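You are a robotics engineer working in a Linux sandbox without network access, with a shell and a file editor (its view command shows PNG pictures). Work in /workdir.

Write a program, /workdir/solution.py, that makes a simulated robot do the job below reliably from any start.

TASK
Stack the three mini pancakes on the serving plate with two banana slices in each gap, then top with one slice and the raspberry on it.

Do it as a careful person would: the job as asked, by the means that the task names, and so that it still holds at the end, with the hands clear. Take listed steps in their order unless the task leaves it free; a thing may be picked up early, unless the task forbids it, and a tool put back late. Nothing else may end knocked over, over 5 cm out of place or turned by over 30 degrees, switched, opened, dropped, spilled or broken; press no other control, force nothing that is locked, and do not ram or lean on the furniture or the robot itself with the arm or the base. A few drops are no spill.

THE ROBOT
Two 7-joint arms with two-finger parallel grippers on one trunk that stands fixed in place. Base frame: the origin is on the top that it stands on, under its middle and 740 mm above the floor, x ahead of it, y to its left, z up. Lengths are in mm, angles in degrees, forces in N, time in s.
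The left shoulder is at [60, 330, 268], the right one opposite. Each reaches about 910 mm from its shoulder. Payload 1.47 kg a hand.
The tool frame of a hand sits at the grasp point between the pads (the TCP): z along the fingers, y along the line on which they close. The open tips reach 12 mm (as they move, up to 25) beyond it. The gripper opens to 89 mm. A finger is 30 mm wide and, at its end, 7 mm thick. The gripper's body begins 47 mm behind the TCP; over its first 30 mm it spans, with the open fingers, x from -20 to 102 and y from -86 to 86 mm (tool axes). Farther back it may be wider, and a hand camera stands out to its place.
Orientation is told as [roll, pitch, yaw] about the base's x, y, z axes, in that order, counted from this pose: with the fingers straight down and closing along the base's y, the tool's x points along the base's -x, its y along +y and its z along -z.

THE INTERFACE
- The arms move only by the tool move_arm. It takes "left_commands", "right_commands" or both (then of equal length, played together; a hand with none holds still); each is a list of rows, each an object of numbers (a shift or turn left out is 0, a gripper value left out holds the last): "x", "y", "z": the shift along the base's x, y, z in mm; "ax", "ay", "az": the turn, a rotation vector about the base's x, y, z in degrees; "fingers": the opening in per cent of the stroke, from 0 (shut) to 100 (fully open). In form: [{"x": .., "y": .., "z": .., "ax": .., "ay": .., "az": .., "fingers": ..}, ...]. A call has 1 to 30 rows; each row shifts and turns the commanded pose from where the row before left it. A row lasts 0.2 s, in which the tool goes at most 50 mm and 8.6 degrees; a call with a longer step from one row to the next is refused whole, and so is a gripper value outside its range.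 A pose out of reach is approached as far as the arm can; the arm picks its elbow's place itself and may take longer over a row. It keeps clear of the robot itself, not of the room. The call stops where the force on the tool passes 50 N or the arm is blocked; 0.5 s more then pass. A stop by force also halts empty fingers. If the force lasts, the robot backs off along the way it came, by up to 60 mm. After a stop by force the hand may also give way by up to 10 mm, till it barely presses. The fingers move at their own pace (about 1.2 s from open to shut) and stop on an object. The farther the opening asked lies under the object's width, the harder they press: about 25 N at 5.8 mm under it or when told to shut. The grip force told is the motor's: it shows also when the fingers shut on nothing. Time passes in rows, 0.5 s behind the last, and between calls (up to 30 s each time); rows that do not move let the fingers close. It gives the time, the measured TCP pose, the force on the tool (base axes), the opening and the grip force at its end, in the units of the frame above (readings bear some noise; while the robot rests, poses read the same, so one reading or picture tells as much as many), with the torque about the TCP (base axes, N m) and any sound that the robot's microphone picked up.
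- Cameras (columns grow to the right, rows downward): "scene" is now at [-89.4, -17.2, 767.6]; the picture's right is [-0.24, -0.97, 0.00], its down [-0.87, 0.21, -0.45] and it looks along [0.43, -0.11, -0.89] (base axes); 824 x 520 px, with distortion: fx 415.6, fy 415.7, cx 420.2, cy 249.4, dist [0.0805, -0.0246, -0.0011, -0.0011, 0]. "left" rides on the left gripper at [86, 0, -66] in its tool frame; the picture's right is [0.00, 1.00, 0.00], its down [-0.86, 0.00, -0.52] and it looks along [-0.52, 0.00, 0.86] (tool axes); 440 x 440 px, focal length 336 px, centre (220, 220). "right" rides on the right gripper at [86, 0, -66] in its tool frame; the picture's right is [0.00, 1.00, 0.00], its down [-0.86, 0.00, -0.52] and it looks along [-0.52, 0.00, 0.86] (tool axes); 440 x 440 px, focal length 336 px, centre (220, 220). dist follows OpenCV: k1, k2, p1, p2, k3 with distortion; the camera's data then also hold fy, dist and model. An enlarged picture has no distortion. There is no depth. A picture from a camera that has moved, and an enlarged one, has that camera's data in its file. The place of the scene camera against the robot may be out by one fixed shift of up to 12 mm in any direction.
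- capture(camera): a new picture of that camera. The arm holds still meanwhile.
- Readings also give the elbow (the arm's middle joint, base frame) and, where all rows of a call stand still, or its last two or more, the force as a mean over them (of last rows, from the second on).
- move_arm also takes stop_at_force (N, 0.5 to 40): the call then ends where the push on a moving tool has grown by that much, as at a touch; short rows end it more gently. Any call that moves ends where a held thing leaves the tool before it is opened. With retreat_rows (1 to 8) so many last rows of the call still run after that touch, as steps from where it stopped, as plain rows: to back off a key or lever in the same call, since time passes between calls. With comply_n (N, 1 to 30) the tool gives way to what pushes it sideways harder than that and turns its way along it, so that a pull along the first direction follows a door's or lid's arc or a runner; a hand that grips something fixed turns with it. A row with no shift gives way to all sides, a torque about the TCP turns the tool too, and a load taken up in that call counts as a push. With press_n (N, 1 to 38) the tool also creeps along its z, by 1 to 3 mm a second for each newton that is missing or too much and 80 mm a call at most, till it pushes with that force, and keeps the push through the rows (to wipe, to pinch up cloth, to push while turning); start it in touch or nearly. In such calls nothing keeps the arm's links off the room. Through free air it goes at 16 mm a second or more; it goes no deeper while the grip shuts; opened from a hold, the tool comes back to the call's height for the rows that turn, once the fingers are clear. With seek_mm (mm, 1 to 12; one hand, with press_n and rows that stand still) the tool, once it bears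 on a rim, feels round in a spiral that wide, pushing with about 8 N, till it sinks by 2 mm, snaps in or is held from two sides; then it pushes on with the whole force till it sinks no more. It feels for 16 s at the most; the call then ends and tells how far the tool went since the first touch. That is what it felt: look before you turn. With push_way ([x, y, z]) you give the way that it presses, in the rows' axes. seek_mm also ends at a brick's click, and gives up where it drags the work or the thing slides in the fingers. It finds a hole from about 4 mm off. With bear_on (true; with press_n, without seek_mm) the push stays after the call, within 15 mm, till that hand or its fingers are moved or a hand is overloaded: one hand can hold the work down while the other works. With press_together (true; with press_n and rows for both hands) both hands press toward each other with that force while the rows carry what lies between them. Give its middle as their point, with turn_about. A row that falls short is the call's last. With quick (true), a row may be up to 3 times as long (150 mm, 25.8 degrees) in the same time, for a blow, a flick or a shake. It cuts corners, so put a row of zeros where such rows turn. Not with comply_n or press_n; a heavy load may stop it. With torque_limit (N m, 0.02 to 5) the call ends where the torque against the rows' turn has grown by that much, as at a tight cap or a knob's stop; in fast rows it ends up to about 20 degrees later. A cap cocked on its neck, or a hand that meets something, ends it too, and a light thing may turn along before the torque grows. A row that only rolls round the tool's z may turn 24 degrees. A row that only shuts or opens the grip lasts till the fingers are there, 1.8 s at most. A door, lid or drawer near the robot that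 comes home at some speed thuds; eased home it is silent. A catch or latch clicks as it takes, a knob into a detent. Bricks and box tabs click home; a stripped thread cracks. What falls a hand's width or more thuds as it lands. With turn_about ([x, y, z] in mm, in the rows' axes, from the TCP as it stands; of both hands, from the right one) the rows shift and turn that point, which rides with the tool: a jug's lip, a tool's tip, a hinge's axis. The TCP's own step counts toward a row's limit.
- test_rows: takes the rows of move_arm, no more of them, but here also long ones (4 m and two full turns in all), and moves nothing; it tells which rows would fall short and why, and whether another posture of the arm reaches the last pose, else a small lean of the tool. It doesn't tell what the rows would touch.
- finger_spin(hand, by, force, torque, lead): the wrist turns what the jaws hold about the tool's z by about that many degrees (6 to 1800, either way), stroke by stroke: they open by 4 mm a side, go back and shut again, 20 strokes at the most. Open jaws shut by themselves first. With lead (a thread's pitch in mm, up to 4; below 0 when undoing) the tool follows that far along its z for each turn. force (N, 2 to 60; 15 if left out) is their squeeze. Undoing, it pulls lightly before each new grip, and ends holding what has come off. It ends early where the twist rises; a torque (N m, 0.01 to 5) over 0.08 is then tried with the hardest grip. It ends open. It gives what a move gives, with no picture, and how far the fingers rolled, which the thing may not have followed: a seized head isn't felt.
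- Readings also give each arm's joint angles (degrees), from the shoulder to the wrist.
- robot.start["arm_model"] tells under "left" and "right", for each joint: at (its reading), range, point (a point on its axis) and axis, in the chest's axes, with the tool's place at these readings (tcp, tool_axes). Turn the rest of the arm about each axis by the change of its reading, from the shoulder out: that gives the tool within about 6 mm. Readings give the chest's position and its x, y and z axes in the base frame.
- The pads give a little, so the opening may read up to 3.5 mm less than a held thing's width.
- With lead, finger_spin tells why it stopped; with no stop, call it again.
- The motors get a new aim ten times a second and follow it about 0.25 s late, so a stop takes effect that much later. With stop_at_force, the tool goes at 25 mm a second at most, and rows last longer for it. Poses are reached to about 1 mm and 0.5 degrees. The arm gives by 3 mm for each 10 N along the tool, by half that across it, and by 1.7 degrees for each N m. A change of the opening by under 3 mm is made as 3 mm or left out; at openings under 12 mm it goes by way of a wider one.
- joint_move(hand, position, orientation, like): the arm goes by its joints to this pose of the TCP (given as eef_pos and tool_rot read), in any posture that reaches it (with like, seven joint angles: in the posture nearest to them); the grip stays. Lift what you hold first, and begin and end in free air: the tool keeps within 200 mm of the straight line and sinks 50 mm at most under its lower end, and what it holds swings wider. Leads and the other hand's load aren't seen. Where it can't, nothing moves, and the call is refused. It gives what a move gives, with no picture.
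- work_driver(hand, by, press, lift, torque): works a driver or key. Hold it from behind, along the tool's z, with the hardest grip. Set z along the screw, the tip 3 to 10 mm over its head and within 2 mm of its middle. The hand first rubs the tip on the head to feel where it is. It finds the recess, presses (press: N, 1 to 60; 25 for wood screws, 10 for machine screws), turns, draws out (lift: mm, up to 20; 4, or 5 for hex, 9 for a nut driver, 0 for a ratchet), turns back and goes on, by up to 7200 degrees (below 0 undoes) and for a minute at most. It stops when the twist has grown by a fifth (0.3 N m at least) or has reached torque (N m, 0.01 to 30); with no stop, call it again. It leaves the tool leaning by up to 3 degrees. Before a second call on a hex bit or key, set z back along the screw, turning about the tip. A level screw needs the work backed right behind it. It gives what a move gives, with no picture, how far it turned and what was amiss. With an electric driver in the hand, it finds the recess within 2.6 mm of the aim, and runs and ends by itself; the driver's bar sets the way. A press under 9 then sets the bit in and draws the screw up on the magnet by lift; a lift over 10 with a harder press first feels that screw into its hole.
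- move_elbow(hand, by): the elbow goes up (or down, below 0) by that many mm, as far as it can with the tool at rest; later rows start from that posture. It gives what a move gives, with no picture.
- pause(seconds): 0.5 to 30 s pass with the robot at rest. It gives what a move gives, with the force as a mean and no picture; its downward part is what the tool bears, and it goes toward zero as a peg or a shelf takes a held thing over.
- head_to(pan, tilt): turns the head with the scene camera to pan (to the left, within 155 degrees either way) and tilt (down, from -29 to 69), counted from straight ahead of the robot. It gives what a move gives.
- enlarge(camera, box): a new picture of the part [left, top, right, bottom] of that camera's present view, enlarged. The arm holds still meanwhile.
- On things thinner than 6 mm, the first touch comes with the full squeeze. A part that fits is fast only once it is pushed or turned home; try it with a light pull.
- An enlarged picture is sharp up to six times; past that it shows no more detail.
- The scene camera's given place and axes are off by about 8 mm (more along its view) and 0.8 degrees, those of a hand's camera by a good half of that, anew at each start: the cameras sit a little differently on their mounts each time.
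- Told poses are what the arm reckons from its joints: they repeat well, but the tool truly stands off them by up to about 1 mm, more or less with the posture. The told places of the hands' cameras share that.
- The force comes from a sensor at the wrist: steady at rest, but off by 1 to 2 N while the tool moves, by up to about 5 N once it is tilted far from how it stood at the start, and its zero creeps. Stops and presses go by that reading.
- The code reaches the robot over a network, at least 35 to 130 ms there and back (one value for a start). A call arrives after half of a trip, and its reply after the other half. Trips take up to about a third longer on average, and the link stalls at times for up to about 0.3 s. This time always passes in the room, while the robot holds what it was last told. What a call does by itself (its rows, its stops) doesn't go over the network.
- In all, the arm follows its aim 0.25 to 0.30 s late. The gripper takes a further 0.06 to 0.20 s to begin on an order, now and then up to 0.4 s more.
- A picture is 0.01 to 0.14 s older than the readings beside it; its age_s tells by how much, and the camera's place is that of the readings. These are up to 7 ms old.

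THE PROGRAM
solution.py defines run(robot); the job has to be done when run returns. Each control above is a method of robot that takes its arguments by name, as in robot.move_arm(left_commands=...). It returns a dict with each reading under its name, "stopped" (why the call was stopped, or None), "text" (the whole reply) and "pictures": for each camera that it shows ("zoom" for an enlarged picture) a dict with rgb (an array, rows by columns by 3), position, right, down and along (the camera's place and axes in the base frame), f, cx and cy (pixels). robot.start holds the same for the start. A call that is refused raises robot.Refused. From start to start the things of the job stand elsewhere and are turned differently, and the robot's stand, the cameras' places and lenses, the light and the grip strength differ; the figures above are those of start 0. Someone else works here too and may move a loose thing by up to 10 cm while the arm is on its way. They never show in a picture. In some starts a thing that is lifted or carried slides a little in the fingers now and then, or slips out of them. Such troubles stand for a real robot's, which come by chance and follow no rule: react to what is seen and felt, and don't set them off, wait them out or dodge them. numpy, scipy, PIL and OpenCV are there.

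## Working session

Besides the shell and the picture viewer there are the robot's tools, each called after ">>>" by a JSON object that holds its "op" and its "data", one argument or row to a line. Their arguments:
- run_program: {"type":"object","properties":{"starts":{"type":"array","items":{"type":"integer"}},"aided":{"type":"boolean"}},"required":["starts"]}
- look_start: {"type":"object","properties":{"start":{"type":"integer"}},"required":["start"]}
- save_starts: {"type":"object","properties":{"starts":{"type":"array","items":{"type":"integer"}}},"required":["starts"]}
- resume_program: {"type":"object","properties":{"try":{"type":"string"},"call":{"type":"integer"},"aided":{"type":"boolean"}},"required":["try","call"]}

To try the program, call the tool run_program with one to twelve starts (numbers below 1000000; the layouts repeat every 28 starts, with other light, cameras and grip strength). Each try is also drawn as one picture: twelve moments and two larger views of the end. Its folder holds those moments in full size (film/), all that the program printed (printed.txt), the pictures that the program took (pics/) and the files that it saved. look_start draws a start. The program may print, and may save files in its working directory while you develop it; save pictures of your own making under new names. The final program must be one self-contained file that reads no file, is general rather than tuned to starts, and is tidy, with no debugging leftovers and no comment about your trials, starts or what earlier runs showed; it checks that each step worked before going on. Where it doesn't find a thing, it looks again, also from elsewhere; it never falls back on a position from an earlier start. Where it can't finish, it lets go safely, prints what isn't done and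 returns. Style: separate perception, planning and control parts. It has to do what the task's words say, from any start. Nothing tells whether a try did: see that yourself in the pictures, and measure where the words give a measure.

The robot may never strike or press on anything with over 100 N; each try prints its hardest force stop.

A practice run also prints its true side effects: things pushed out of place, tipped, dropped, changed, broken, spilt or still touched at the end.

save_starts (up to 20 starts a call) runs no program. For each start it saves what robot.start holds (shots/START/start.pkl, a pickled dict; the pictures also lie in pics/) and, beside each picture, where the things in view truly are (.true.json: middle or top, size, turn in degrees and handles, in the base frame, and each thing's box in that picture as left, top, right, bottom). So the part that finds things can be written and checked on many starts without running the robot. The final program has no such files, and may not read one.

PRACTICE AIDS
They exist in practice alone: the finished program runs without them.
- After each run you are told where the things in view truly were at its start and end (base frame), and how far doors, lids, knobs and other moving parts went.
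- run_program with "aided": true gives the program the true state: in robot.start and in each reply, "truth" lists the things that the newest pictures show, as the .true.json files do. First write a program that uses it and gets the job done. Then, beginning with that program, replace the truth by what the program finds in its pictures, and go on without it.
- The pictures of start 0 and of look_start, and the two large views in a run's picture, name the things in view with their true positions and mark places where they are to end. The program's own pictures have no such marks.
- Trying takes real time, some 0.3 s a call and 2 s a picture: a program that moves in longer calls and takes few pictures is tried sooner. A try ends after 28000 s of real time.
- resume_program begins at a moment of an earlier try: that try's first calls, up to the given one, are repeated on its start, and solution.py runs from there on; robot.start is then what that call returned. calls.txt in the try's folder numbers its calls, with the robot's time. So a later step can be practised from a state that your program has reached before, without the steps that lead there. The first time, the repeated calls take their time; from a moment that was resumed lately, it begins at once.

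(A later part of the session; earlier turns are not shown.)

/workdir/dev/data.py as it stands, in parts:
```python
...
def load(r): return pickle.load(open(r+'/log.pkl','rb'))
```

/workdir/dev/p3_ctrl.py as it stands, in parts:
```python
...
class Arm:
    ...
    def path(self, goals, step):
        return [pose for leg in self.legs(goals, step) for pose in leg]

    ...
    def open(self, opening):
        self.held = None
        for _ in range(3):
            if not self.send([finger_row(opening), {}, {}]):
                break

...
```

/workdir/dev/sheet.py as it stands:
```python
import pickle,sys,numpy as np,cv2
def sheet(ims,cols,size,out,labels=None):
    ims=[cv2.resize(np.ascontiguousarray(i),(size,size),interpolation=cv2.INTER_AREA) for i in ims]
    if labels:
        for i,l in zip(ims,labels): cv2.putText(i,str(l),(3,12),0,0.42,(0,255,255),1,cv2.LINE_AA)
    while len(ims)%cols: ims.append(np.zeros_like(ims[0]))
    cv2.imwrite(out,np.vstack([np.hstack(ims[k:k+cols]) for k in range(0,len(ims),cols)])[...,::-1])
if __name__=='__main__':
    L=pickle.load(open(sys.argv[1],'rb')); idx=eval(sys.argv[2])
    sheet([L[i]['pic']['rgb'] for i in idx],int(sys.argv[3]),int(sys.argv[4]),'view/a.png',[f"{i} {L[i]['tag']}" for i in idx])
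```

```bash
    return bearing(scene.plate.centre[:2] - base)


def next_target(scene, pair_line):''').replace('heading(pair_direction)','heading(pair_line)')
open('p2_plan.py','w').write(p2)
p4=open('p4_job.py').read().replace('self.pair_direction','self.pair_line').replace('self.expected = None','self.expected = False')
open('p4_job.py','w').write(p4)
E
cat > harness.py <<'E'


# ---- development harness (not part of the final program)
import pickle, time, traceback
_LOG=[]; _F=open('log.txt','w'); _T=[0]; _TRUTH=[None]; _STACK=[]
np.set_printoptions(precision=1,suppress=True)
def print(*a):
    _F.write(f'{_T[0]:6.1f} '+' '.join(map(str,a))+'\n'); _F.flush()
_call=Arm.call; _N=[0]
def call(self,control,**k):
    r=_call(self,control,**k); _N[0]+=1
    _T[0]=r.get('time_s',_T[0]) or _T[0]
    if control=='capture':
        _TRUTH[0]=r.get('truth')
        _LOG.append(dict(pic=r['pictures'][self.side],place=self.pose.place,axes=self.axes,opening=self.read('opening'),truth=r.get('truth'),side=self.side,tag='/'.join(_STACK),mount=vars(self.mount).copy(),n=_N[0]))
    if control=='joint_move': print('   joint_move',self.side,self.read('joint angles'),'->',r[self.side+'_joint angles'],r['stopped'])
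    if control=='test_rows' and 'fall short' in r['text']: print('   unreachable',self.side,'/'.join(_STACK))
    if r.get('stopped'): print('   STOP',r['stopped'][:90],'/'.join(_STACK))
    return r
Arm.call=call
def _near(th):
    if not _TRUTH[0]: return ''
    n={'pancake':'mini pancake','plate':'serving plate'}.get(th.kind.name,th.kind.name)
    c=[t for t in _TRUTH[0] if t['name']==n]
    if not c: return 'true none'
    t=min(c,key=lambda t:np.linalg.norm(t['centre']-th.centre)); return f"err {th.centre-t['centre']} tilt {t['tilt']}"
def _s(x):
    if isinstance(x,Thing): return f'<{x.kind.name[:3]} {x.centre} lean {x.lean:.0f} {_near(x)}>'
    if isinstance(x,Match): return f'{_s(x.thing)} sup {x.support:.2f}'
    if isinstance(x,Transfer): return f'{x.arm.side} cost {x.cost:.1f} pick {x.pick.azimuth:.0f}/{x.pick.tilt:.0f} place {x.place.azimuth:.0f}/{x.place.tilt:.0f}'
    if isinstance(x,(tuple,list)): return '('+', '.join(_s(y) for y in x if not isinstance(y,(View,Mount)))+')'
    if isinstance(x,float): return f'{x:.2f}'
    return '' if isinstance(x,View) else str(x)
def _wrap(owner,name,show):
    f=owner[name] if isinstance(owner,dict) else getattr(owner,name)
    def g(*a,**k):
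        _STACK.append(name)
        try: r=f(*a,**k)
        finally: _STACK.pop()
        if show: print('  ',name,show(r,*a))
        return r
    if isinstance(owner,dict): owner[name]=g
    else: setattr(owner,name,g)
_G=globals(); _R=lambda r,*a:_s(r)
for _n in ('sweep','search','advance','take','stack','set_aside','check_hold','bring'): _wrap(Job,_n,None)
_wrap(Job,'examine',_R); _wrap(Job,'plan',_R)
_wrap(Job,'prepare',lambda r,j:f'{j.scene.board} '+_s(j.scene.plate)+' '+' '.join(f'{t.kind.name[:3]}{t.centre}' for t in j.scene.loose))
_wrap(Job,'inspect',lambda r,j:f'#{_N[0]} img {len(_LOG)} stacked {len(j.scene.stacked)} loose {len(j.scene.loose)} top '+_s(j.scene.layers[-1:]))
_wrap(Job,'set_down',lambda r,j,p:f"{j.arm.read('joint angles')}")
_wrap(Job,'take',lambda r,j,*a:f"#{_N[0]} {j.arm.read('joint angles')}")
_wrap(_G,'calibrate',lambda r,v,p:f'{len(v)} views {_s(r[1])} {r[0].position} white {r[0].white*100}')
_wrap(_G,'locate',_R); _wrap(_G,'follow_plate',lambda r,s,v:_s(r) if r is None or r>1.5 else 'ok')
def _held(r,v,h):
    d=v.axes.T@(r.thing.centre-v.place)-h.centre; p=np.degrees(np.arccos(min(1,abs(r.thing.normal@v.axes@h.normal))))
    return f'img {len(_LOG)-1} sup {r.support:.2f} slide {d} pitch {p:.0f} believed '+_near(Thing(h.kind,v.place+v.axes@h.centre))
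_wrap(_G,'fit_held',_held)
_st=still_there
def still_there(v,t):
    r=_st(v,t); m=fit_level([v],t,8.0)
    if not r or m.support<.7 or apart(m.thing.centre,t.centre)>2.5: print('   still_there',r,'img',len(_LOG)-1,_STACK[-1],t.kind.name,f'{m.support:.2f}',m.thing.centre-t.centre,_near(t))
    return r
_rv=review_stack
def review_stack(s,v,e):
    if e: m=fit_level(v,e,12.0); print('   placed?',e.kind.name,f'{m.support:.2f}',m.thing.centre-e.centre)
    return _rv(s,v,e)
_fl=Arm.feel; _TR=[]
def feel(self,o):
    r=_fl(self,o); _TR.append(round(r,2) if r is not None else ('EV',self.read('finger_force'),self.read('opening'))); return r
Arm.feel=feel
def _gr(r,a,k):
    t=list(_TR); _TR.clear(); return f"{k.name} {r} {t} {a.read('opening')}"
_wrap(Arm,'grip',_gr)
_wrap(Arm,'lower',lambda r,a,g:f"{r:.1f} {a.read('force')}")
_run=run
def run(robot):
    try: _run(robot)
    except Exception: print(traceback.format_exc()); raise
    finally: pickle.dump(_LOG,open('log.pkl','wb'))
E
cat > ../build.sh <<'E'
#!/bin/sh
cd /workdir/dev && cat p0_head.py p1_see.py p2_plan.py p3_ctrl.py p4_job.py "$@" > ../solution.py && python3 -m py_compile ../solution.py && wc -l ../solution.py
E
chmod +x ../build.sh && ../build.sh harness.py; grep -h MOVED /workdir/runs/0{18,19,20}*/log.txt | head -20
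```

```text
1522 ../solution.py
  MOVED lost pancake [ 227.4 -106.7   20. ] [223.  -46.   19.5] 0.0
  MOVED after banana slice [ 258.04491281 -149.85062066   56.        ] [ 260. -151.   56.] 0.0
  MOVED after banana slice [ 235.33423425 -168.07629936   56.        ] [ 237. -170.   56.] 0.0
  MOVED after banana slice [ 299.585867   -177.22299469   35.        ] [ 212. -362.   19.] 0.0
  MOVED after raspberry [ 251. -139.   91.] [ 248.  -138.    90.5] 0.0
  MOVED low banana slice [ 255. -325.   19.] [ 196. -325.   19.] 0.0
  MOVED high banana slice [ 196. -325.   19.] [ 176. -325.   19.] 0.0
  MOVED after banana slice [ 233. -168.   35.] [ 318. -355.   19.] 0.0
  MOVED after banana slice [ 233. -168.   35.] [ 234. -170.   35.] 0.0
  MOVED after banana slice [ 270. -475.   19.] [ 261. -479.   19.] 0.0
  MOVED low pancake [186.  -15.   19.5] [255.  -12.   19.5] 0.0
  MOVED high pancake [255.  -12.   19.5] [284.  -11.   19.5] 0.0
  MOVED after pancake [318.75 275.    19.5 ] [323.  274.   19.5] 0.0
```

>>> {"op": "run_program", "data": {
  "starts": [0,12],
  "aided": true
}}

```text
start 0: the program ran to its end; ended at 713 s after 1404 calls; force stops 0; side effects: none; picture: runs/021_start0/film.png
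truly, at the start (base frame, mm): mini pancake middle [231.0, 299.0, 17.0], turned -166.0 degrees; mini pancake middle [185.0, -48.0, 20.0], turned -20.0 degrees; mini pancake middle [340.0, 224.0, 20.0], turned -108.0 degrees; banana slice middle [185.0, -489.0, 19.0], turned 24.0 degrees; banana slice middle [324.0, -374.0, 19.0], turned 0.0 degrees; banana slice middle [361.0, -539.0, 19.0], turned 9.0 degrees; banana slice middle [195.0, -396.0, 19.0], turned -13.0 degrees; banana slice middle [219.0, -536.0, 19.0], turned -164.0 degrees; raspberry middle [269.0, -468.0, 23.0], turned 123.0 degrees; serving plate middle [247.0, -198.0, 21.0], turned -90.0 degrees; recipe card middle [525.0, -78.0, 133.0], turned -91.0 degrees; plating board middle [271.0, -138.0, 7.0], turned -90.0 degrees
truly, at the end (base frame, mm): mini pancake middle [300.0, 238.0, 20.0], turned 81.0 degrees; mini pancake middle [246.0, -198.0, 25.0], turned -19.0 degrees; mini pancake middle [246.0, -198.0, 45.0], turned -144.0 degrees; banana slice middle [259.0, -190.0, 56.0], turned 110.0 degrees; banana slice middle [361.0, -539.0, 19.0], turned 9.0 degrees; banana slice middle [234.0, -207.0, 56.0], turned -75.0 degrees; raspberry middle [269.0, -468.0, 23.0], turned 123.0 degrees; serving plate middle [247.0, -198.0, 21.0], turned -90.0 degrees

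start 12: the program ran to its end; ended at 612 s after 528 calls; force stops 0; side effects: none; picture: runs/021_start12/film.png
truly, at the start (base frame, mm): mini pancake middle [381.0, 533.0, 20.0], turned -37.0 degrees; mini pancake middle [309.0, 404.0, 20.0], turned -103.0 degrees; mini pancake middle [271.0, 568.0, 20.0], turned 159.0 degrees; banana slice middle [262.0, -80.0, 19.0], turned 166.0 degrees; banana slice middle [399.0, -207.0, 19.0], turned 10.0 degrees; banana slice middle [344.0, -112.0, 19.0], turned -50.0 degrees; banana slice middle [244.0, -221.0, 19.0], turned 81.0 degrees; banana slice middle [335.0, -282.0, 13.0], turned -67.0 degrees; raspberry middle [403.0, -262.0, 23.0], turned -138.0 degrees; serving plate middle [301.0, 238.0, 21.0], turned 61.0 degrees; recipe card middle [575.0, 211.0, 133.0], turned -90.0 degrees; plating board middle [321.0, 156.0, 7.0], turned -90.0 degrees
truly, at the end (base frame, mm): mini pancake middle [303.0, 239.0, 66.0], turned -105.0 degrees; mini pancake middle [302.0, 238.0, 25.0], turned -141.0 degrees; mini pancake middle [302.0, 239.0, 45.0], turned 90.0 degrees; banana slice middle [304.0, 239.0, 77.0], turned 40.0 degrees; banana slice middle [295.0, 224.0, 35.0], turned -20.0 degrees; banana slice middle [295.0, 224.0, 56.0], turned -94.0 degrees; raspberry middle [302.0, 238.0, 91.0], turned -127.0 degrees; serving plate middle [301.0, 238.0, 21.0], turned 61.0 degrees
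```

```bash
cd /workdir && cut -c1-220 runs/021_start0/log.txt | head -190
```

```text
  50.9    calibrate 6 views <pla [ 246.9 -198.    21. ] lean 0 err [-0.1 -0.   0. ] tilt 0> sup 0.97 [ 82.   -1.3 -64.9] white [ 5.8  0.8 -6.7]
  60.8    unreachable left prepare
  73.1    calibrate 6 views <pla [ 246.4 -198.1   21. ] lean 0 err [-0.6 -0.1  0. ] tilt 0> sup 0.96 [ 87.9   2.9 -74.6] white [ 3.2  1.1 -4.3]
  73.1    prepare Board(centre=array([ 271., -137.]), turn=np.float64(0.5)) <pla [ 246.4 -198.1   21. ] lean 0 err [-0.6 -0.1  0. ] tilt 0> pan[185.3 -48.6  19.5] ban[ 323.4 -374.2   19. ] ban[ 183.8 -489.9   19. ] pan[3
  79.3    examine (<pan [184.2 -48.1  19.5] lean 0 err [-0.8 -0.1 -0.5] tilt 0>)
  79.3    plan left cost 0.0 pick -72/0 place -71/-0
  87.3    lower 0.9 [0.0, 0.0, 0.0]
  98.5    grip pancake True [0.07, 0.07, 0.6] 57.2
  99.8    fit_held img 21 sup 0.97 slide [0.  0.3 0. ] pitch 2 believed err [-0.5 -0.2 -0.4] tilt 0
  99.8    take #86 [31.7, 2.5, 40.1, 143.0, -2.7, 35.2, 1.9]
 102.5    fit_held img 22 sup 1.00 slide [-0.1  0.3 -0. ] pitch 2 believed err [-0.2 -0.  -0.2] tilt 0
 102.5    fit_held img 22 sup 1.00 slide [-0.1  0.3 -0. ] pitch 2 believed err [-0.2 -0.  -0.2] tilt 0
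 104.3    fit_held img 23 sup 1.00 slide [0.3 0.2 0. ] pitch 3 believed err [ 0.3 -0.4  0.1] tilt 0
 109.4    lower 0.5 [-0.1, -0.1, -0.1]
 112.1    set_down [42.0, 31.0, 32.3, 105.1, -20.7, 49.9, 13.7]
 114.2    follow_plate ok
 114.2    unreachable left inspect
 116.4    placed? pancake 0.96 [-0.5 -0.4  0. ]
 116.4    inspect #104 img 26 stacked 1 loose 8 top ((<pan [ 245.9 -198.5   24.5] lean 0 err [-0.1 -0.5 -0.5] tilt 0>))
 124.9    examine (<ban [ 323.7 -374.3   19. ] lean 0 err [-0.3 -0.3  0. ] tilt 0>)
 124.9    plan right cost 0.0 pick -10/0 place 35/-0
 132.8    lower 1.5 [-0.4, 0.0, 0.0]
 143.8    grip banana slice True [0.03, 0.07, 0.7] 26.5
 145.0    fit_held img 29 sup 1.00 slide [ 0.5 -0.1 -0. ] pitch 1 believed err [-0.2 -0.1 -0. ] tilt 0
 145.0    take #129 [-28.9, -26.4, 23.0, 167.8, 16.5, 37.7, -11.7]
 147.9    fit_held img 30 sup 1.00 slide [ 0.2 -0.1  0. ] pitch 4 believed err [-0.  -1.   0.2] tilt 0
 147.9    fit_held img 30 sup 1.00 slide [ 0.2 -0.1  0. ] pitch 4 believed err [-0.  -1.   0.2] tilt 0
 149.1    fit_held img 31 sup 0.91 slide [ 0.6 -0.1 -0. ] pitch 4 believed err [-1.  -0.7  0.3] tilt 0
 154.2    lower 0.6 [-0.3, 0.0, 0.1]
 157.1    set_down [8.2, -41.3, 33.1, 170.9, 29.0, 48.6, -20.9]
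 158.6    follow_plate ok
 161.8    placed? banana slice 0.95 [-0.5  1.1  0. ]
 161.8    inspect #146 img 34 stacked 2 loose 7 top ((<ban [ 257.6 -188.7   35. ] lean 0 err [-0.4  0.3  0. ] tilt 0>))
 164.9    examine (<ban [ 194.7 -396.    19. ] lean 0 err [-0.3  0.   0. ] tilt 0>)
 164.9    plan right cost 2.8 pick -11/20 place 35/20
 171.4    lower 0.6 [-0.1, -0.3, 0.2]
 190.2    grip banana slice True [0.0, 0.07, 0.07, 0.03, 0.9] 25.9
 191.5    fit_held img 37 sup 0.84 slide [ 0.4  0.  -0. ] pitch 1 believed err [-0.8  0.1  0. ] tilt 0
 191.5    take #176 [-29.0, -37.3, 9.0, 172.8, 1.8, 63.8, -12.6]
 194.2    fit_held img 38 sup 0.88 slide [ 0.5  0.  -0. ] pitch 1 believed err [-1.2 -0.4 -0.2] tilt 1
 194.2    fit_held img 38 sup 0.88 slide [ 0.5  0.  -0. ] pitch 1 believed err [-1.2 -0.4 -0.2] tilt 1
 195.5    fit_held img 39 sup 0.92 slide [ 0.1  0.  -0. ] pitch 2 believed err [-0.4 -0.1  0. ] tilt 0
 198.9    lower 0.6 [-0.2, -0.1, -0.1]
 201.8    set_down [4.4, -26.6, 31.7, 159.6, 13.7, 64.3, -12.2]
 203.6    follow_plate ok
 206.7    placed? banana slice 0.86 [0.5 0.1 0. ]
 206.7    inspect #191 img 42 stacked 3 loose 6 top ((<ban [ 257.6 -188.9   35. ] lean 0 err [-0.4  0.1  0. ] tilt 0>, <ban [ 235.1 -207.8   35. ] lean 0 err [0.1 0.2 0. ] tilt 0>))
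 213.4    examine (<pan [339.8 223.9  19.5] lean 0 err [-0.2 -0.1 -0.5] tilt 0>)
 213.4    plan left cost 0.0 pick -36/0 place -71/-0
 216.3    still_there False img 43 take pancake 0.92 [-16.4  -2.8   0. ] err [44.8  5.9 -0.5] tilt 0
 216.3 Looking again: the pancake isn't where it was.
 220.8    examine (<pan [256.3 212.4  19.5] lean 0 err [ 0.3  0.4 -0.5] tilt 0>)
 220.8    plan left cost 0.0 pick -31/0 place -71/-0
 227.4    lower 0.4 [-0.4, -0.3, 0.0]
 238.7    grip pancake True [0.07, 0.03, 0.9] 57.2
 239.9    fit_held img 48 sup 0.97 slide [ 0.6 -0.1 -0. ] pitch 3 believed err [ 0.3 -0.6  0. ] tilt 0
 239.9    take #224 [18.8, -36.0, 16.8, 175.2, 15.0, 40.5, -9.8]
 244.2    fit_held img 49 sup 0.97 slide [ 0.7 -0.   0. ] pitch 3 believed err [-0.6 -0.2  0.3] tilt 0
 244.2    fit_held img 49 sup 0.97 slide [ 0.7 -0.   0. ] pitch 3 believed err [-0.6 -0.2  0.3] tilt 0
 244.2    still_there False img 49 stack pancake 0.00 [0.1 0.3 0. ] err [-0.1 -0.5 -0.5] tilt 0
 245.8    fit_held img 50 sup 1.00 slide [ 0.7  0.  -0. ] pitch 3 believed err [-0.6  0.2  0.3] tilt 0
 250.8    lower 0.6 [-0.3, 0.0, -0.1]
 253.5    set_down [41.2, 29.3, 33.6, 104.2, -19.9, 52.3, 13.4]
 255.3    follow_plate ok
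 258.4    placed? pancake 0.94 [-0.3 -0.2  0. ]
 258.4    inspect #241 img 53 stacked 4 loose 4 top ((<pan [ 245.8 -198.7   45.5] lean 0 err [-0.2 -0.7 -0.5] tilt 0>))
 267.1    examine (<ban [ 184.6 -489.    19. ] lean 0 err [-0.4  0.   0. ] tilt 0>)
 267.1    plan right cost 1.0 pick -52/10 place 35/10
 274.1    lower 0.8 [-0.1, -0.1, 0.0]
 297.4    grip banana slice True [0.1, 0.13, 0.07, 0.1, 0.1, 0.73] 25.7
 298.6    fit_held img 56 sup 0.92 slide [0.5 0.3 0. ] pitch 1 believed err [0.4 0.4 0.2] tilt 1
 298.6    take #277 [-43.7, -34.7, -9.6, 171.8, -7.0, 52.5, 5.7]
 302.7    fit_held img 57 sup 0.91 slide [0.3 0.2 0. ] pitch 4 believed err [-0.6  0.2 -0.4] tilt 0
 302.7    fit_held img 57 sup 0.91 slide [0.3 0.2 0. ] pitch 4 believed err [-0.6  0.2 -0.4] tilt 0
 302.7    still_there False img 57 stack banana slice 0.00 [-0.1  0.   0. ] err [-0.4  0.1  0. ] tilt 0
 302.7    still_there False img 57 stack banana slice 0.00 [-0. -0.  0.] err [0.1 0.2 0. ] tilt 0
 304.0    fit_held img 58 sup 0.91 slide [0.2 0.3 0. ] pitch 1 believed err [-0.3  0.  -0.5] tilt 0
 309.1    lower 0.3 [-0.2, -0.1, -0.1]
 311.8    set_down [15.7, -30.9, 20.3, 161.0, 11.2, 59.0, -9.6]
 313.1    follow_plate ok
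 316.3    placed? banana slice 0.93 [ 0.4 -0.8  0. ]
 316.3    inspect #294 img 61 stacked 5 loose 3 top ((<ban [ 258.5 -190.7   56. ] lean 0 err [-0.5 -0.7  0. ] tilt 0>))
 319.9    examine (<ban [ 218.8 -535.8   19. ] lean 0 err [-0.2  0.2  0. ] tilt 0>)
 319.9    plan right cost 2.6 pick -52/0 place 35/-0
 327.4    lower 1.0 [-0.3, 0.2, -0.2]
 342.4    grip banana slice True [0.1, 0.0, 0.07, 0.6] 25.9
 343.6    fit_held img 64 sup 0.95 slide [ 0.7  0.4 -0. ] pitch 1 believed err [ 0.6  1.1 -0.2] tilt 1
 343.6    take #322 [-40.0, -27.4, -15.3, 169.2, -10.8, 38.0, 7.3]
 347.9    fit_held img 65 sup 0.65 slide [ 0.7  0.4 -0. ] pitch 3 believed err [-1.1  0.8 -0.5] tilt 0
 347.9    fit_held img 65 sup 0.65 slide [ 0.7  0.4 -0. ] pitch 3 believed err [-1.1  0.8 -0.5] tilt 0
 347.9    still_there False img 65 stack banana slice 0.00 [ 4.4 -0.6  0. ] err [0.1 0.2 0. ] tilt 0
 349.2    fit_held img 66 sup 0.91 slide [0.5 0.2 0. ] pitch 2 believed err [-1.1  0.6  0. ] tilt 1
 352.4    lower 0.2 [-0.3, 0.0, -0.6]
 355.2    set_down [28.4, -49.3, 8.5, 173.9, 7.6, 55.8, -5.7]
 356.8    follow_plate ok
 359.9    placed? banana slice 0.82 [ 1.3 -0.2  0. ]
 359.9    inspect #337 img 69 stacked 6 loose 2 top ((<ban [ 258.4 -190.6   56. ] lean 0 err [-0.6 -0.6  0. ] tilt 0>, <ban [ 234.4 -206.8   56. ] lean 0 err [0.4 0.2 0. ] tilt 0>))
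 397.3 Looking again: the pancake is no longer there.
 429.6 Looking again: the pancake is no longer there.
 451.1    unreachable right advance/examine
 470.9    locate <pan [231.4 299.4  17.8] lean 25 err [0.4 0.4 0.8] tilt 26> sup 0.94
 470.9    examine (<pan [231.4 299.4  17.8] lean 25 err [0.4 0.4 0.8] tilt 26>)
 470.9    unreachable right advance/plan
 480.3    joint_move right [-10.4, -39.2, -31.6, 140.4, -20.1, 75.6, 19.3] -> [-50.0, -32.7, 0.1, 141.4, -0.4, 71.4, 0.0] None
 480.3    unreachable left advance/plan
 480.3    unreachable left advance/plan
 480.3    unreachable right advance/plan
 480.3    unreachable right advance/plan
 480.3    plan left cost 6.1 pick 95/30 place -21/5
 492.7    lower 1.2 [0.2, 2.0, 1.0]
 492.7    still_there True img 97 take pancake 0.69 [-0.   1.9  0. ] err [-0.1  1.2  0.8] tilt 26
 508.1    grip pancake True [0.0, 0.13, 0.07, 0.63] 56.4
 509.5    fit_held img 98 sup 1.00 slide [ 1.9 -0.   0. ] pitch 2 believed err [0.4 0.9 0.9] tilt 26
 509.5    take #457 [14.0, -77.8, -78.6, 181.0, -48.8, 68.9, 101.2]
 513.8    fit_held img 99 sup 0.97 slide [ 1.6 -0.1  0. ] pitch 1 believed err [-0.3 -0.2  1.1] tilt 2
 515.1    fit_held img 100 sup 0.97 slide [ 1.8 -0.1  0. ] pitch 2 believed err [-0.2 -0.   1. ] tilt 3
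 518.3    lower 0.9 [-0.3, -0.4, 0.4]
 521.0    set_down [90.1, -67.3, -73.1, 159.9, -62.6, 77.9, 48.5]
 524.4    follow_plate ok
 524.4    unreachable left inspect
 524.4    unreachable left inspect
 524.4    unreachable left inspect
 524.4    unreachable left inspect
 524.4    unreachable left inspect
 524.4    unreachable left inspect
 524.4    unreachable left inspect
 524.4    unreachable left inspect
 524.4    unreachable left inspect
 524.4    unreachable left inspect
 524.4 Looking again: the left hand gets no view of the place.
 526.9    follow_plate ok
 526.9    unreachable left inspect
 526.9    unreachable left inspect
 526.9    unreachable left inspect
 526.9    unreachable left inspect
 526.9    unreachable left inspect
 526.9    unreachable left inspect
 526.9    unreachable left inspect
 526.9    unreachable left inspect
 526.9    unreachable left inspect
 526.9    unreachable left inspect
 526.9 Looking again: the left hand gets no view of the place.
 529.3    follow_plate ok
 529.3    unreachable left inspect
 529.3    unreachable left inspect
 529.3    unreachable left inspect
 529.3    unreachable left inspect
 529.3    unreachable left inspect
 529.3    unreachable left inspect
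 529.3    unreachable left inspect
 529.3    unreachable left inspect
 529.3    unreachable left inspect
 529.3    unreachable left inspect
 529.3 Looking again: the left hand gets no view of the place.
 531.8    follow_plate ok
 531.8    unreachable left inspect
 531.8    unreachable left inspect
 531.8    unreachable left inspect
 531.8    unreachable left inspect
 531.8    unreachable left inspect
 531.8    unreachable left inspect
 531.8    unreachable left inspect
 531.8    unreachable left inspect
 531.8    unreachable left inspect
 531.8    unreachable left inspect
 531.8 Looking again: the left hand gets no view of the place.
 534.4    follow_plate ok
 534.4    unreachable left inspect
 534.4    unreachable left inspect
 534.4    unreachable left inspect
 534.4    unreachable left inspect
 534.4    unreachable left inspect
 534.4    unreachable left inspect
 534.4    unreachable left inspect
 534.4    unreachable left inspect
 534.4    unreachable left inspect
 534.4    unreachable left inspect
 534.4 Looking again: the left hand gets no view of the place.
 536.9    follow_plate ok
 536.9    unreachable left inspect
 536.9    unreachable left inspect
 536.9    unreachable left inspect
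 536.9    unreachable left inspect
 536.9    unreachable left inspect
 536.9    unreachable left inspect
 536.9    unreachable left inspect
 536.9    unreachable left inspect
 536.9    unreachable left inspect
 536.9    unreachable left inspect
 536.9 Looking again: the left hand gets no view of the place.
```

```bash
cd /workdir && grep prepare runs/021_start0/log.txt | tail -1; cat > dev/show.py <<'E'
import sys,pickle; sys.path.insert(0,'/workdir/dev')
from sheet import sheet
L=pickle.load(open(sys.argv[1]+'/log.pkl','rb')); idx=list(eval(sys.argv[2]))
sheet([L[i]['pic']['rgb'] for i in idx],int(sys.argv[3]),int(sys.argv[4]),'/workdir/view/a.png',[f"{i} {L[i]['side'][0]} {L[i]['tag'][-24:]}" for i in idx])
E
python3 dev/show.py runs/021_start0 "range(68,92)" 6 280; grep -v "fit_held\|follow_plate ok\| lower " runs/021_start12/log.txt | cut -c1-200
```

```text
  73.1    prepare Board(centre=array([ 271., -137.]), turn=np.float64(0.5)) <pla [ 246.4 -198.1   21. ] lean 0 err [-0.6 -0.1  0. ] tilt 0> pan[185.3 -48.6  19.5] ban[ 323.4 -374.2   19. ] ban[ 183.8 -489.9   19. ] pan[341.8 224.1  19.5] ban[ 219.  -536.9   19. ] ban[ 194.5 -396.8   19. ] ban[ 361.3 -539.6   19. ] ras[ 268.2 -467.3   23. ] pan[225.9 300.9   5.5]
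  17.3    joint_move left [-4.5, -42.1, -35.4, 140.4, -23.7, 77.1, 23.3] -> [-49.8, -33.1, 0.1, 141.6, -0.3, 71.4, 0.4] None
  65.7    calibrate 6 views <pla [302.3 237.6  21. ] lean 0 err [ 1.3 -0.4  0. ] tilt 0> sup 0.95 [ 86.8  -1.2 -57.7] white [ 1.1  0.6 -1.7]
  89.5    calibrate 6 views <pla [300.8 237.6  21. ] lean 0 err [-0.2 -0.4  0. ] tilt 0> sup 0.94 [ 87.9  -4.4 -61.3] white [ 5.7 -0.5 -5.2]
  89.5    prepare Board(centre=array([319., 157.]), turn=np.float64(-0.375)) <pla [300.8 237.6  21. ] lean 0 err [-0.2 -0.4  0. ] tilt 0> ban[ 245.1 -221.9   19. ] ban[260.9 -80.2  19. ] ban[ 344.7 -1
  95.0    examine (<pan [308.6 403.7  19.5] lean 0 err [-0.4 -0.3 -0.5] tilt 0>)
  95.0    plan left cost 0.0 pick 17/0 place -21/-0
 113.2    grip pancake True [0.1, 0.13, 0.67] 57.4
 114.5    take #87 [-28.7, -27.1, 15.0, 169.9, 11.4, 36.7, -7.7]
 126.5    set_down [-1.4, -31.1, 27.2, 169.4, 21.5, 40.4, -15.5]
 131.2    placed? pancake 0.92 [0.5 0.5 0. ]
 131.2    inspect #103 img 26 stacked 1 loose 8 top ((<pan [301.3 238.   24.5] lean 0 err [-0.7  0.  -0.5] tilt 0>))
 134.2    examine (<ban [260.8 -79.9  19. ] lean 0 err [-1.2  0.1  0. ] tilt 0>)
 134.2    plan left cost 0.0 pick -64/0 place -18/-0
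 148.8    grip banana slice True [0.03, 0.63] 26.7
 150.0    take #123 [15.1, 16.4, 49.3, 130.1, -19.4, 40.6, 14.1]
 161.5    set_down [-7.1, -33.5, 28.3, 167.5, 22.1, 45.1, -16.7]
 166.6    placed? banana slice 0.95 [0.6 0.5 0. ]
 166.6    inspect #138 img 34 stacked 2 loose 7 top ((<ban [307.8 252.4  35. ] lean 0 err [-0.2 -0.6  0. ] tilt 0>))
 175.4    examine (<ban [ 344.5 -112.    19. ] lean 0 err [0.5 0.  0. ] tilt 0>)
 175.4    plan right cost 1.8 pick 37/0 place 67/-0
 189.4    grip banana slice True [0.03, 0.3] 26.7
 190.6    take #158 [-31.8, -15.7, 71.6, 149.9, 24.6, 37.6, -17.9]
 203.3    set_down [-78.0, -42.8, 134.6, 91.2, 33.6, 60.5, -19.8]
 205.2    follow_plate 1.82
 208.5    placed? banana slice 0.93 [ 0.7 -0.7  0. ]
 208.5    inspect #175 img 42 stacked 3 loose 6 top ((<ban [309.2 252.5  35. ] lean 0 err [ 1.2 -0.5  0. ] tilt 0>, <ban [296.2 224.4  35. ] lean 0 err [1.2 0.4 0. ] tilt 0>))
 216.3    examine (<pan [380.9 532.6  19.5] lean 0 err [-0.1 -0.4 -0.5] tilt 0>)
 216.3    plan left cost 0.0 pick 32/0 place -21/-0
 249.9    STOP stopped in row 1 (left hand): the held thing left the tool; the commanded pose is now the  advance/take/take/grip
 261.7    STOP stopped in row 1 (left hand): the held thing left the tool; the commanded pose is now the  advance/take/take/grip
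 265.1    grip pancake False [0.0, 0.1, 0.03, ('EV', 12.6, 54.2), 0.37, ('EV', 13.2, 54.2), 0.3, ('EV', 0.1, 56.4), ('EV', 11.3, 54.9), 0.28, ('EV', 0.0, 56.4), ('EV', 11.8, 54.2)] 61.7
 266.5 Looking again: the fingers don't feel the pancake.
 276.9    locate <pan [271.3 567.7  19.5] lean 0 err [ 0.3 -0.3 -0.5] tilt 0> sup 0.90
 276.9    examine (<pan [271.3 567.7  19.5] lean 0 err [ 0.3 -0.3 -0.5] tilt 0>)
 276.9    plan left cost 0.0 pick 48/0 place -21/-0
 295.4    grip pancake True [0.1, 0.07, 0.63] 56.7
 296.6    take #256 [-39.9, -12.7, -9.0, 158.8, -4.0, 33.9, 2.9]
 300.4    still_there False img 51 stack pancake 0.00 [0.2 0.3 0. ] err [-0.7  0.  -0.5] tilt 0
 308.6    set_down [9.6, -33.0, 13.0, 167.7, 10.0, 44.9, -7.5]
 313.2    placed? pancake 0.92 [0.2 0.1 0. ]
 313.2    inspect #272 img 55 stacked 4 loose 5 top ((<pan [302.2 238.4  45.5] lean 0 err [ 0.2 -0.6 -0.5] tilt 0>))
 317.0    examine (<ban [ 397.5 -207.1   19. ] lean 0 err [-1.5 -0.1  0. ] tilt 0>)
 317.0    plan left cost 1.2 pick -73/0 place -17/-0
 320.0    still_there False img 56 take banana slice 0.00 [0. 0. 0.] err [ -1.5 -60.1   0. ] tilt 0
 320.0 Looking again: the banana slice isn't where it was.
 322.9    examine (<ban [ 243.6 -220.6   19. ] lean 0 err [-0.4  0.4  0. ] tilt 0>)
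 322.9    plan left cost 0.1 pick -72/0 place -17/-0
 343.8    grip banana slice True [0.03, 0.1, 0.03, 0.67] 26.0
 345.0    take #305 [52.9, 33.0, 21.9, 99.5, -15.3, 50.9, 9.7]
 350.4    still_there False img 61 stack banana slice 0.00 [ 3.1 -1.9  0. ] err [ 1.2 -0.5  0. ] tilt 0
 350.4    still_there False img 61 stack banana slice 0.00 [ 2.6 -8.3  0. ] err [1.2 0.4 0. ] tilt 0
 359.4    set_down [14.1, -34.5, 3.9, 166.7, 3.0, 47.7, -2.4]
 363.9    placed? banana slice 0.98 [-0.5 -0.4  0. ]
 363.9    inspect #322 img 65 stacked 5 loose 4 top ((<ban [307.5 251.8  56. ] lean 0 err [-0.5 -0.2  0. ] tilt 0>))
 380.4    locate <ban [ 335.5 -282.1   12.7] lean 44 err [ 0.5 -0.1 -0.3] tilt 44> sup 0.97
 380.4    examine (<ban [ 335.5 -282.1   12.7] lean 44 err [ 0.5 -0.1 -0.3] tilt 44>)
 380.4    plan right cost 3.5 pick 88/-20 place 24/22
 397.7    grip banana slice True [0.03, 0.37] 26.7
 398.9    take #349 [13.4, -19.5, -19.7, 166.5, 23.3, 35.5, -112.6]
 409.3    set_down [-5.4, -5.8, 29.2, 146.2, 2.9, 60.8, -2.5]
 415.6    inspect #364 img 75 stacked 5 loose 4 top ((<ban [308.3 251.5  56. ] lean 0 err [ 0.3 -0.5  0. ] tilt 0>))
 419.5    examine (<ban [ 316.  -217.4   19. ] lean 0 err [ 0.  -0.4  0. ] tilt 0>)
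 419.5    plan right cost 1.9 pick 24/0 place 67/-0
 430.0    grip banana slice True [0.33] 26.7
 431.2    take #380 [10.2, -22.7, 15.7, 166.0, 10.2, 36.1, -7.2]
 435.9    still_there False img 79 stack banana slice 0.00 [0. 0. 0.] err [1.2 0.4 0. ] tilt 0
 443.0    set_down [42.0, 35.9, 31.9, 90.9, -21.1, 59.5, 12.8]
 448.0    placed? banana slice 0.99 [0.1 0.  0. ]
 448.0    inspect #395 img 83 stacked 6 loose 3 top ((<ban [308.5 251.4  56. ] lean 0 err [ 0.5 -0.6  0. ] tilt 0>, <ban [295.7 224.4  56. ] lean 0 err [0.7 0.4 0. ] tilt 0>))
 463.9    locate <pan [381.7 533.2  19.5] lean 0 err [ 0.7  0.2 -0.5] tilt 0> sup 0.88
 463.9    examine (<pan [381.7 533.2  19.5] lean 0 err [ 0.7  0.2 -0.5] tilt 0>)
 463.9    plan left cost 0.1 pick 47/0 place -36/-0
 482.7    grip pancake True [0.1, 0.0, 0.83] 57.4
 483.9    take #425 [-1.7, -1.2, -30.7, 146.6, -0.7, 34.7, 15.5]
 488.0    still_there False img 89 stack pancake 0.00 [0.1 0.2 0. ] err [ 0.2 -0.6  0.5] tilt 0
 496.4    set_down [29.3, -36.4, -9.7, 166.1, -7.3, 49.9, 5.2]
 500.7    placed? pancake 0.95 [0.9 0.7 0. ]
 500.7    inspect #441 img 93 stacked 7 loose 2 top ((<pan [303.1 238.8  66.5] lean 0 err [ 0.1 -0.2  0.5] tilt 0>))
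 507.8    joint_move left [-8.6, -40.5, -32.7, 140.7, -21.3, 75.8, 20.8] -> [-49.9, -33.1, -0.1, 141.7, 0.0, 71.3, -0.2] None
 513.1    examine (<ban [ 399.2 -120.8   19. ] lean 0 err [0.2 0.2 0. ] tilt 0>)
 517.4    plan left cost 0.0 pick -53/0 place -21/-0
 538.4    grip banana slice True [0.03, 0.03, 0.5] 26.4
 539.6    take #470 [14.7, 36.8, 44.6, 103.5, -31.8, 52.8, 20.6]
 544.5    still_there False img 98 stack banana slice 0.00 [ 0. -0.  0.] err [ 0.5 -0.6  0. ] tilt 0
 544.5    still_there False img 98 stack banana slice 0.00 [ -9.3 -21.1   0. ] err [0.7 0.4 0. ] tilt 0
 553.5    set_down [-10.6, -43.0, 32.4, 163.2, 25.6, 57.7, -20.7]
 558.0    placed? banana slice 0.92 [0.1 0.5 0. ]
 558.0    inspect #487 img 102 stacked 8 loose 1 top ((<ban [303.2 239.3  77. ] lean 0 err [-0.8  0.3  0. ] tilt 0>))
 574.0    locate <ras [ 403.9 -261.9   23. ] lean 0 err [0.9 0.1 0. ] tilt 0> sup 0.74
 574.0    examine (<ras [ 403.9 -261.9   23. ] lean 0 err [0.9 0.1 0. ] tilt 0>)
 574.0    plan right cost 1.0 pick 56/0 place 67/-0
 584.4    grip raspberry True [0.4] 20.8
 585.6    take #509 [23.5, -7.1, -12.4, 152.4, -2.9, 34.6, -42.8]
 591.2    still_there False img 108 stack banana slice 0.48 [7.3 5.2 0. ] err [0.7 0.4 0. ] tilt 0
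 600.2    set_down [58.9, 33.5, 10.7, 84.0, -6.6, 63.4, 3.9]
 605.0    placed? raspberry 0.91 [-0.  -1.4  0. ]
 605.0    inspect #526 img 112 stacked 9 loose 0 top ((<ras [303.2 238.   91. ] lean 0 err [1.2 0.  0. ] tilt 0>))
 612.5    joint_move right [6.9, -48.6, -42.6, 139.5, -30.9, 81.8, 30.3] -> [-50.3, -33.0, 0.1, 141.6, 0.0, 71.6, -0.4] None
 612.5 Done: the stack is complete.
```

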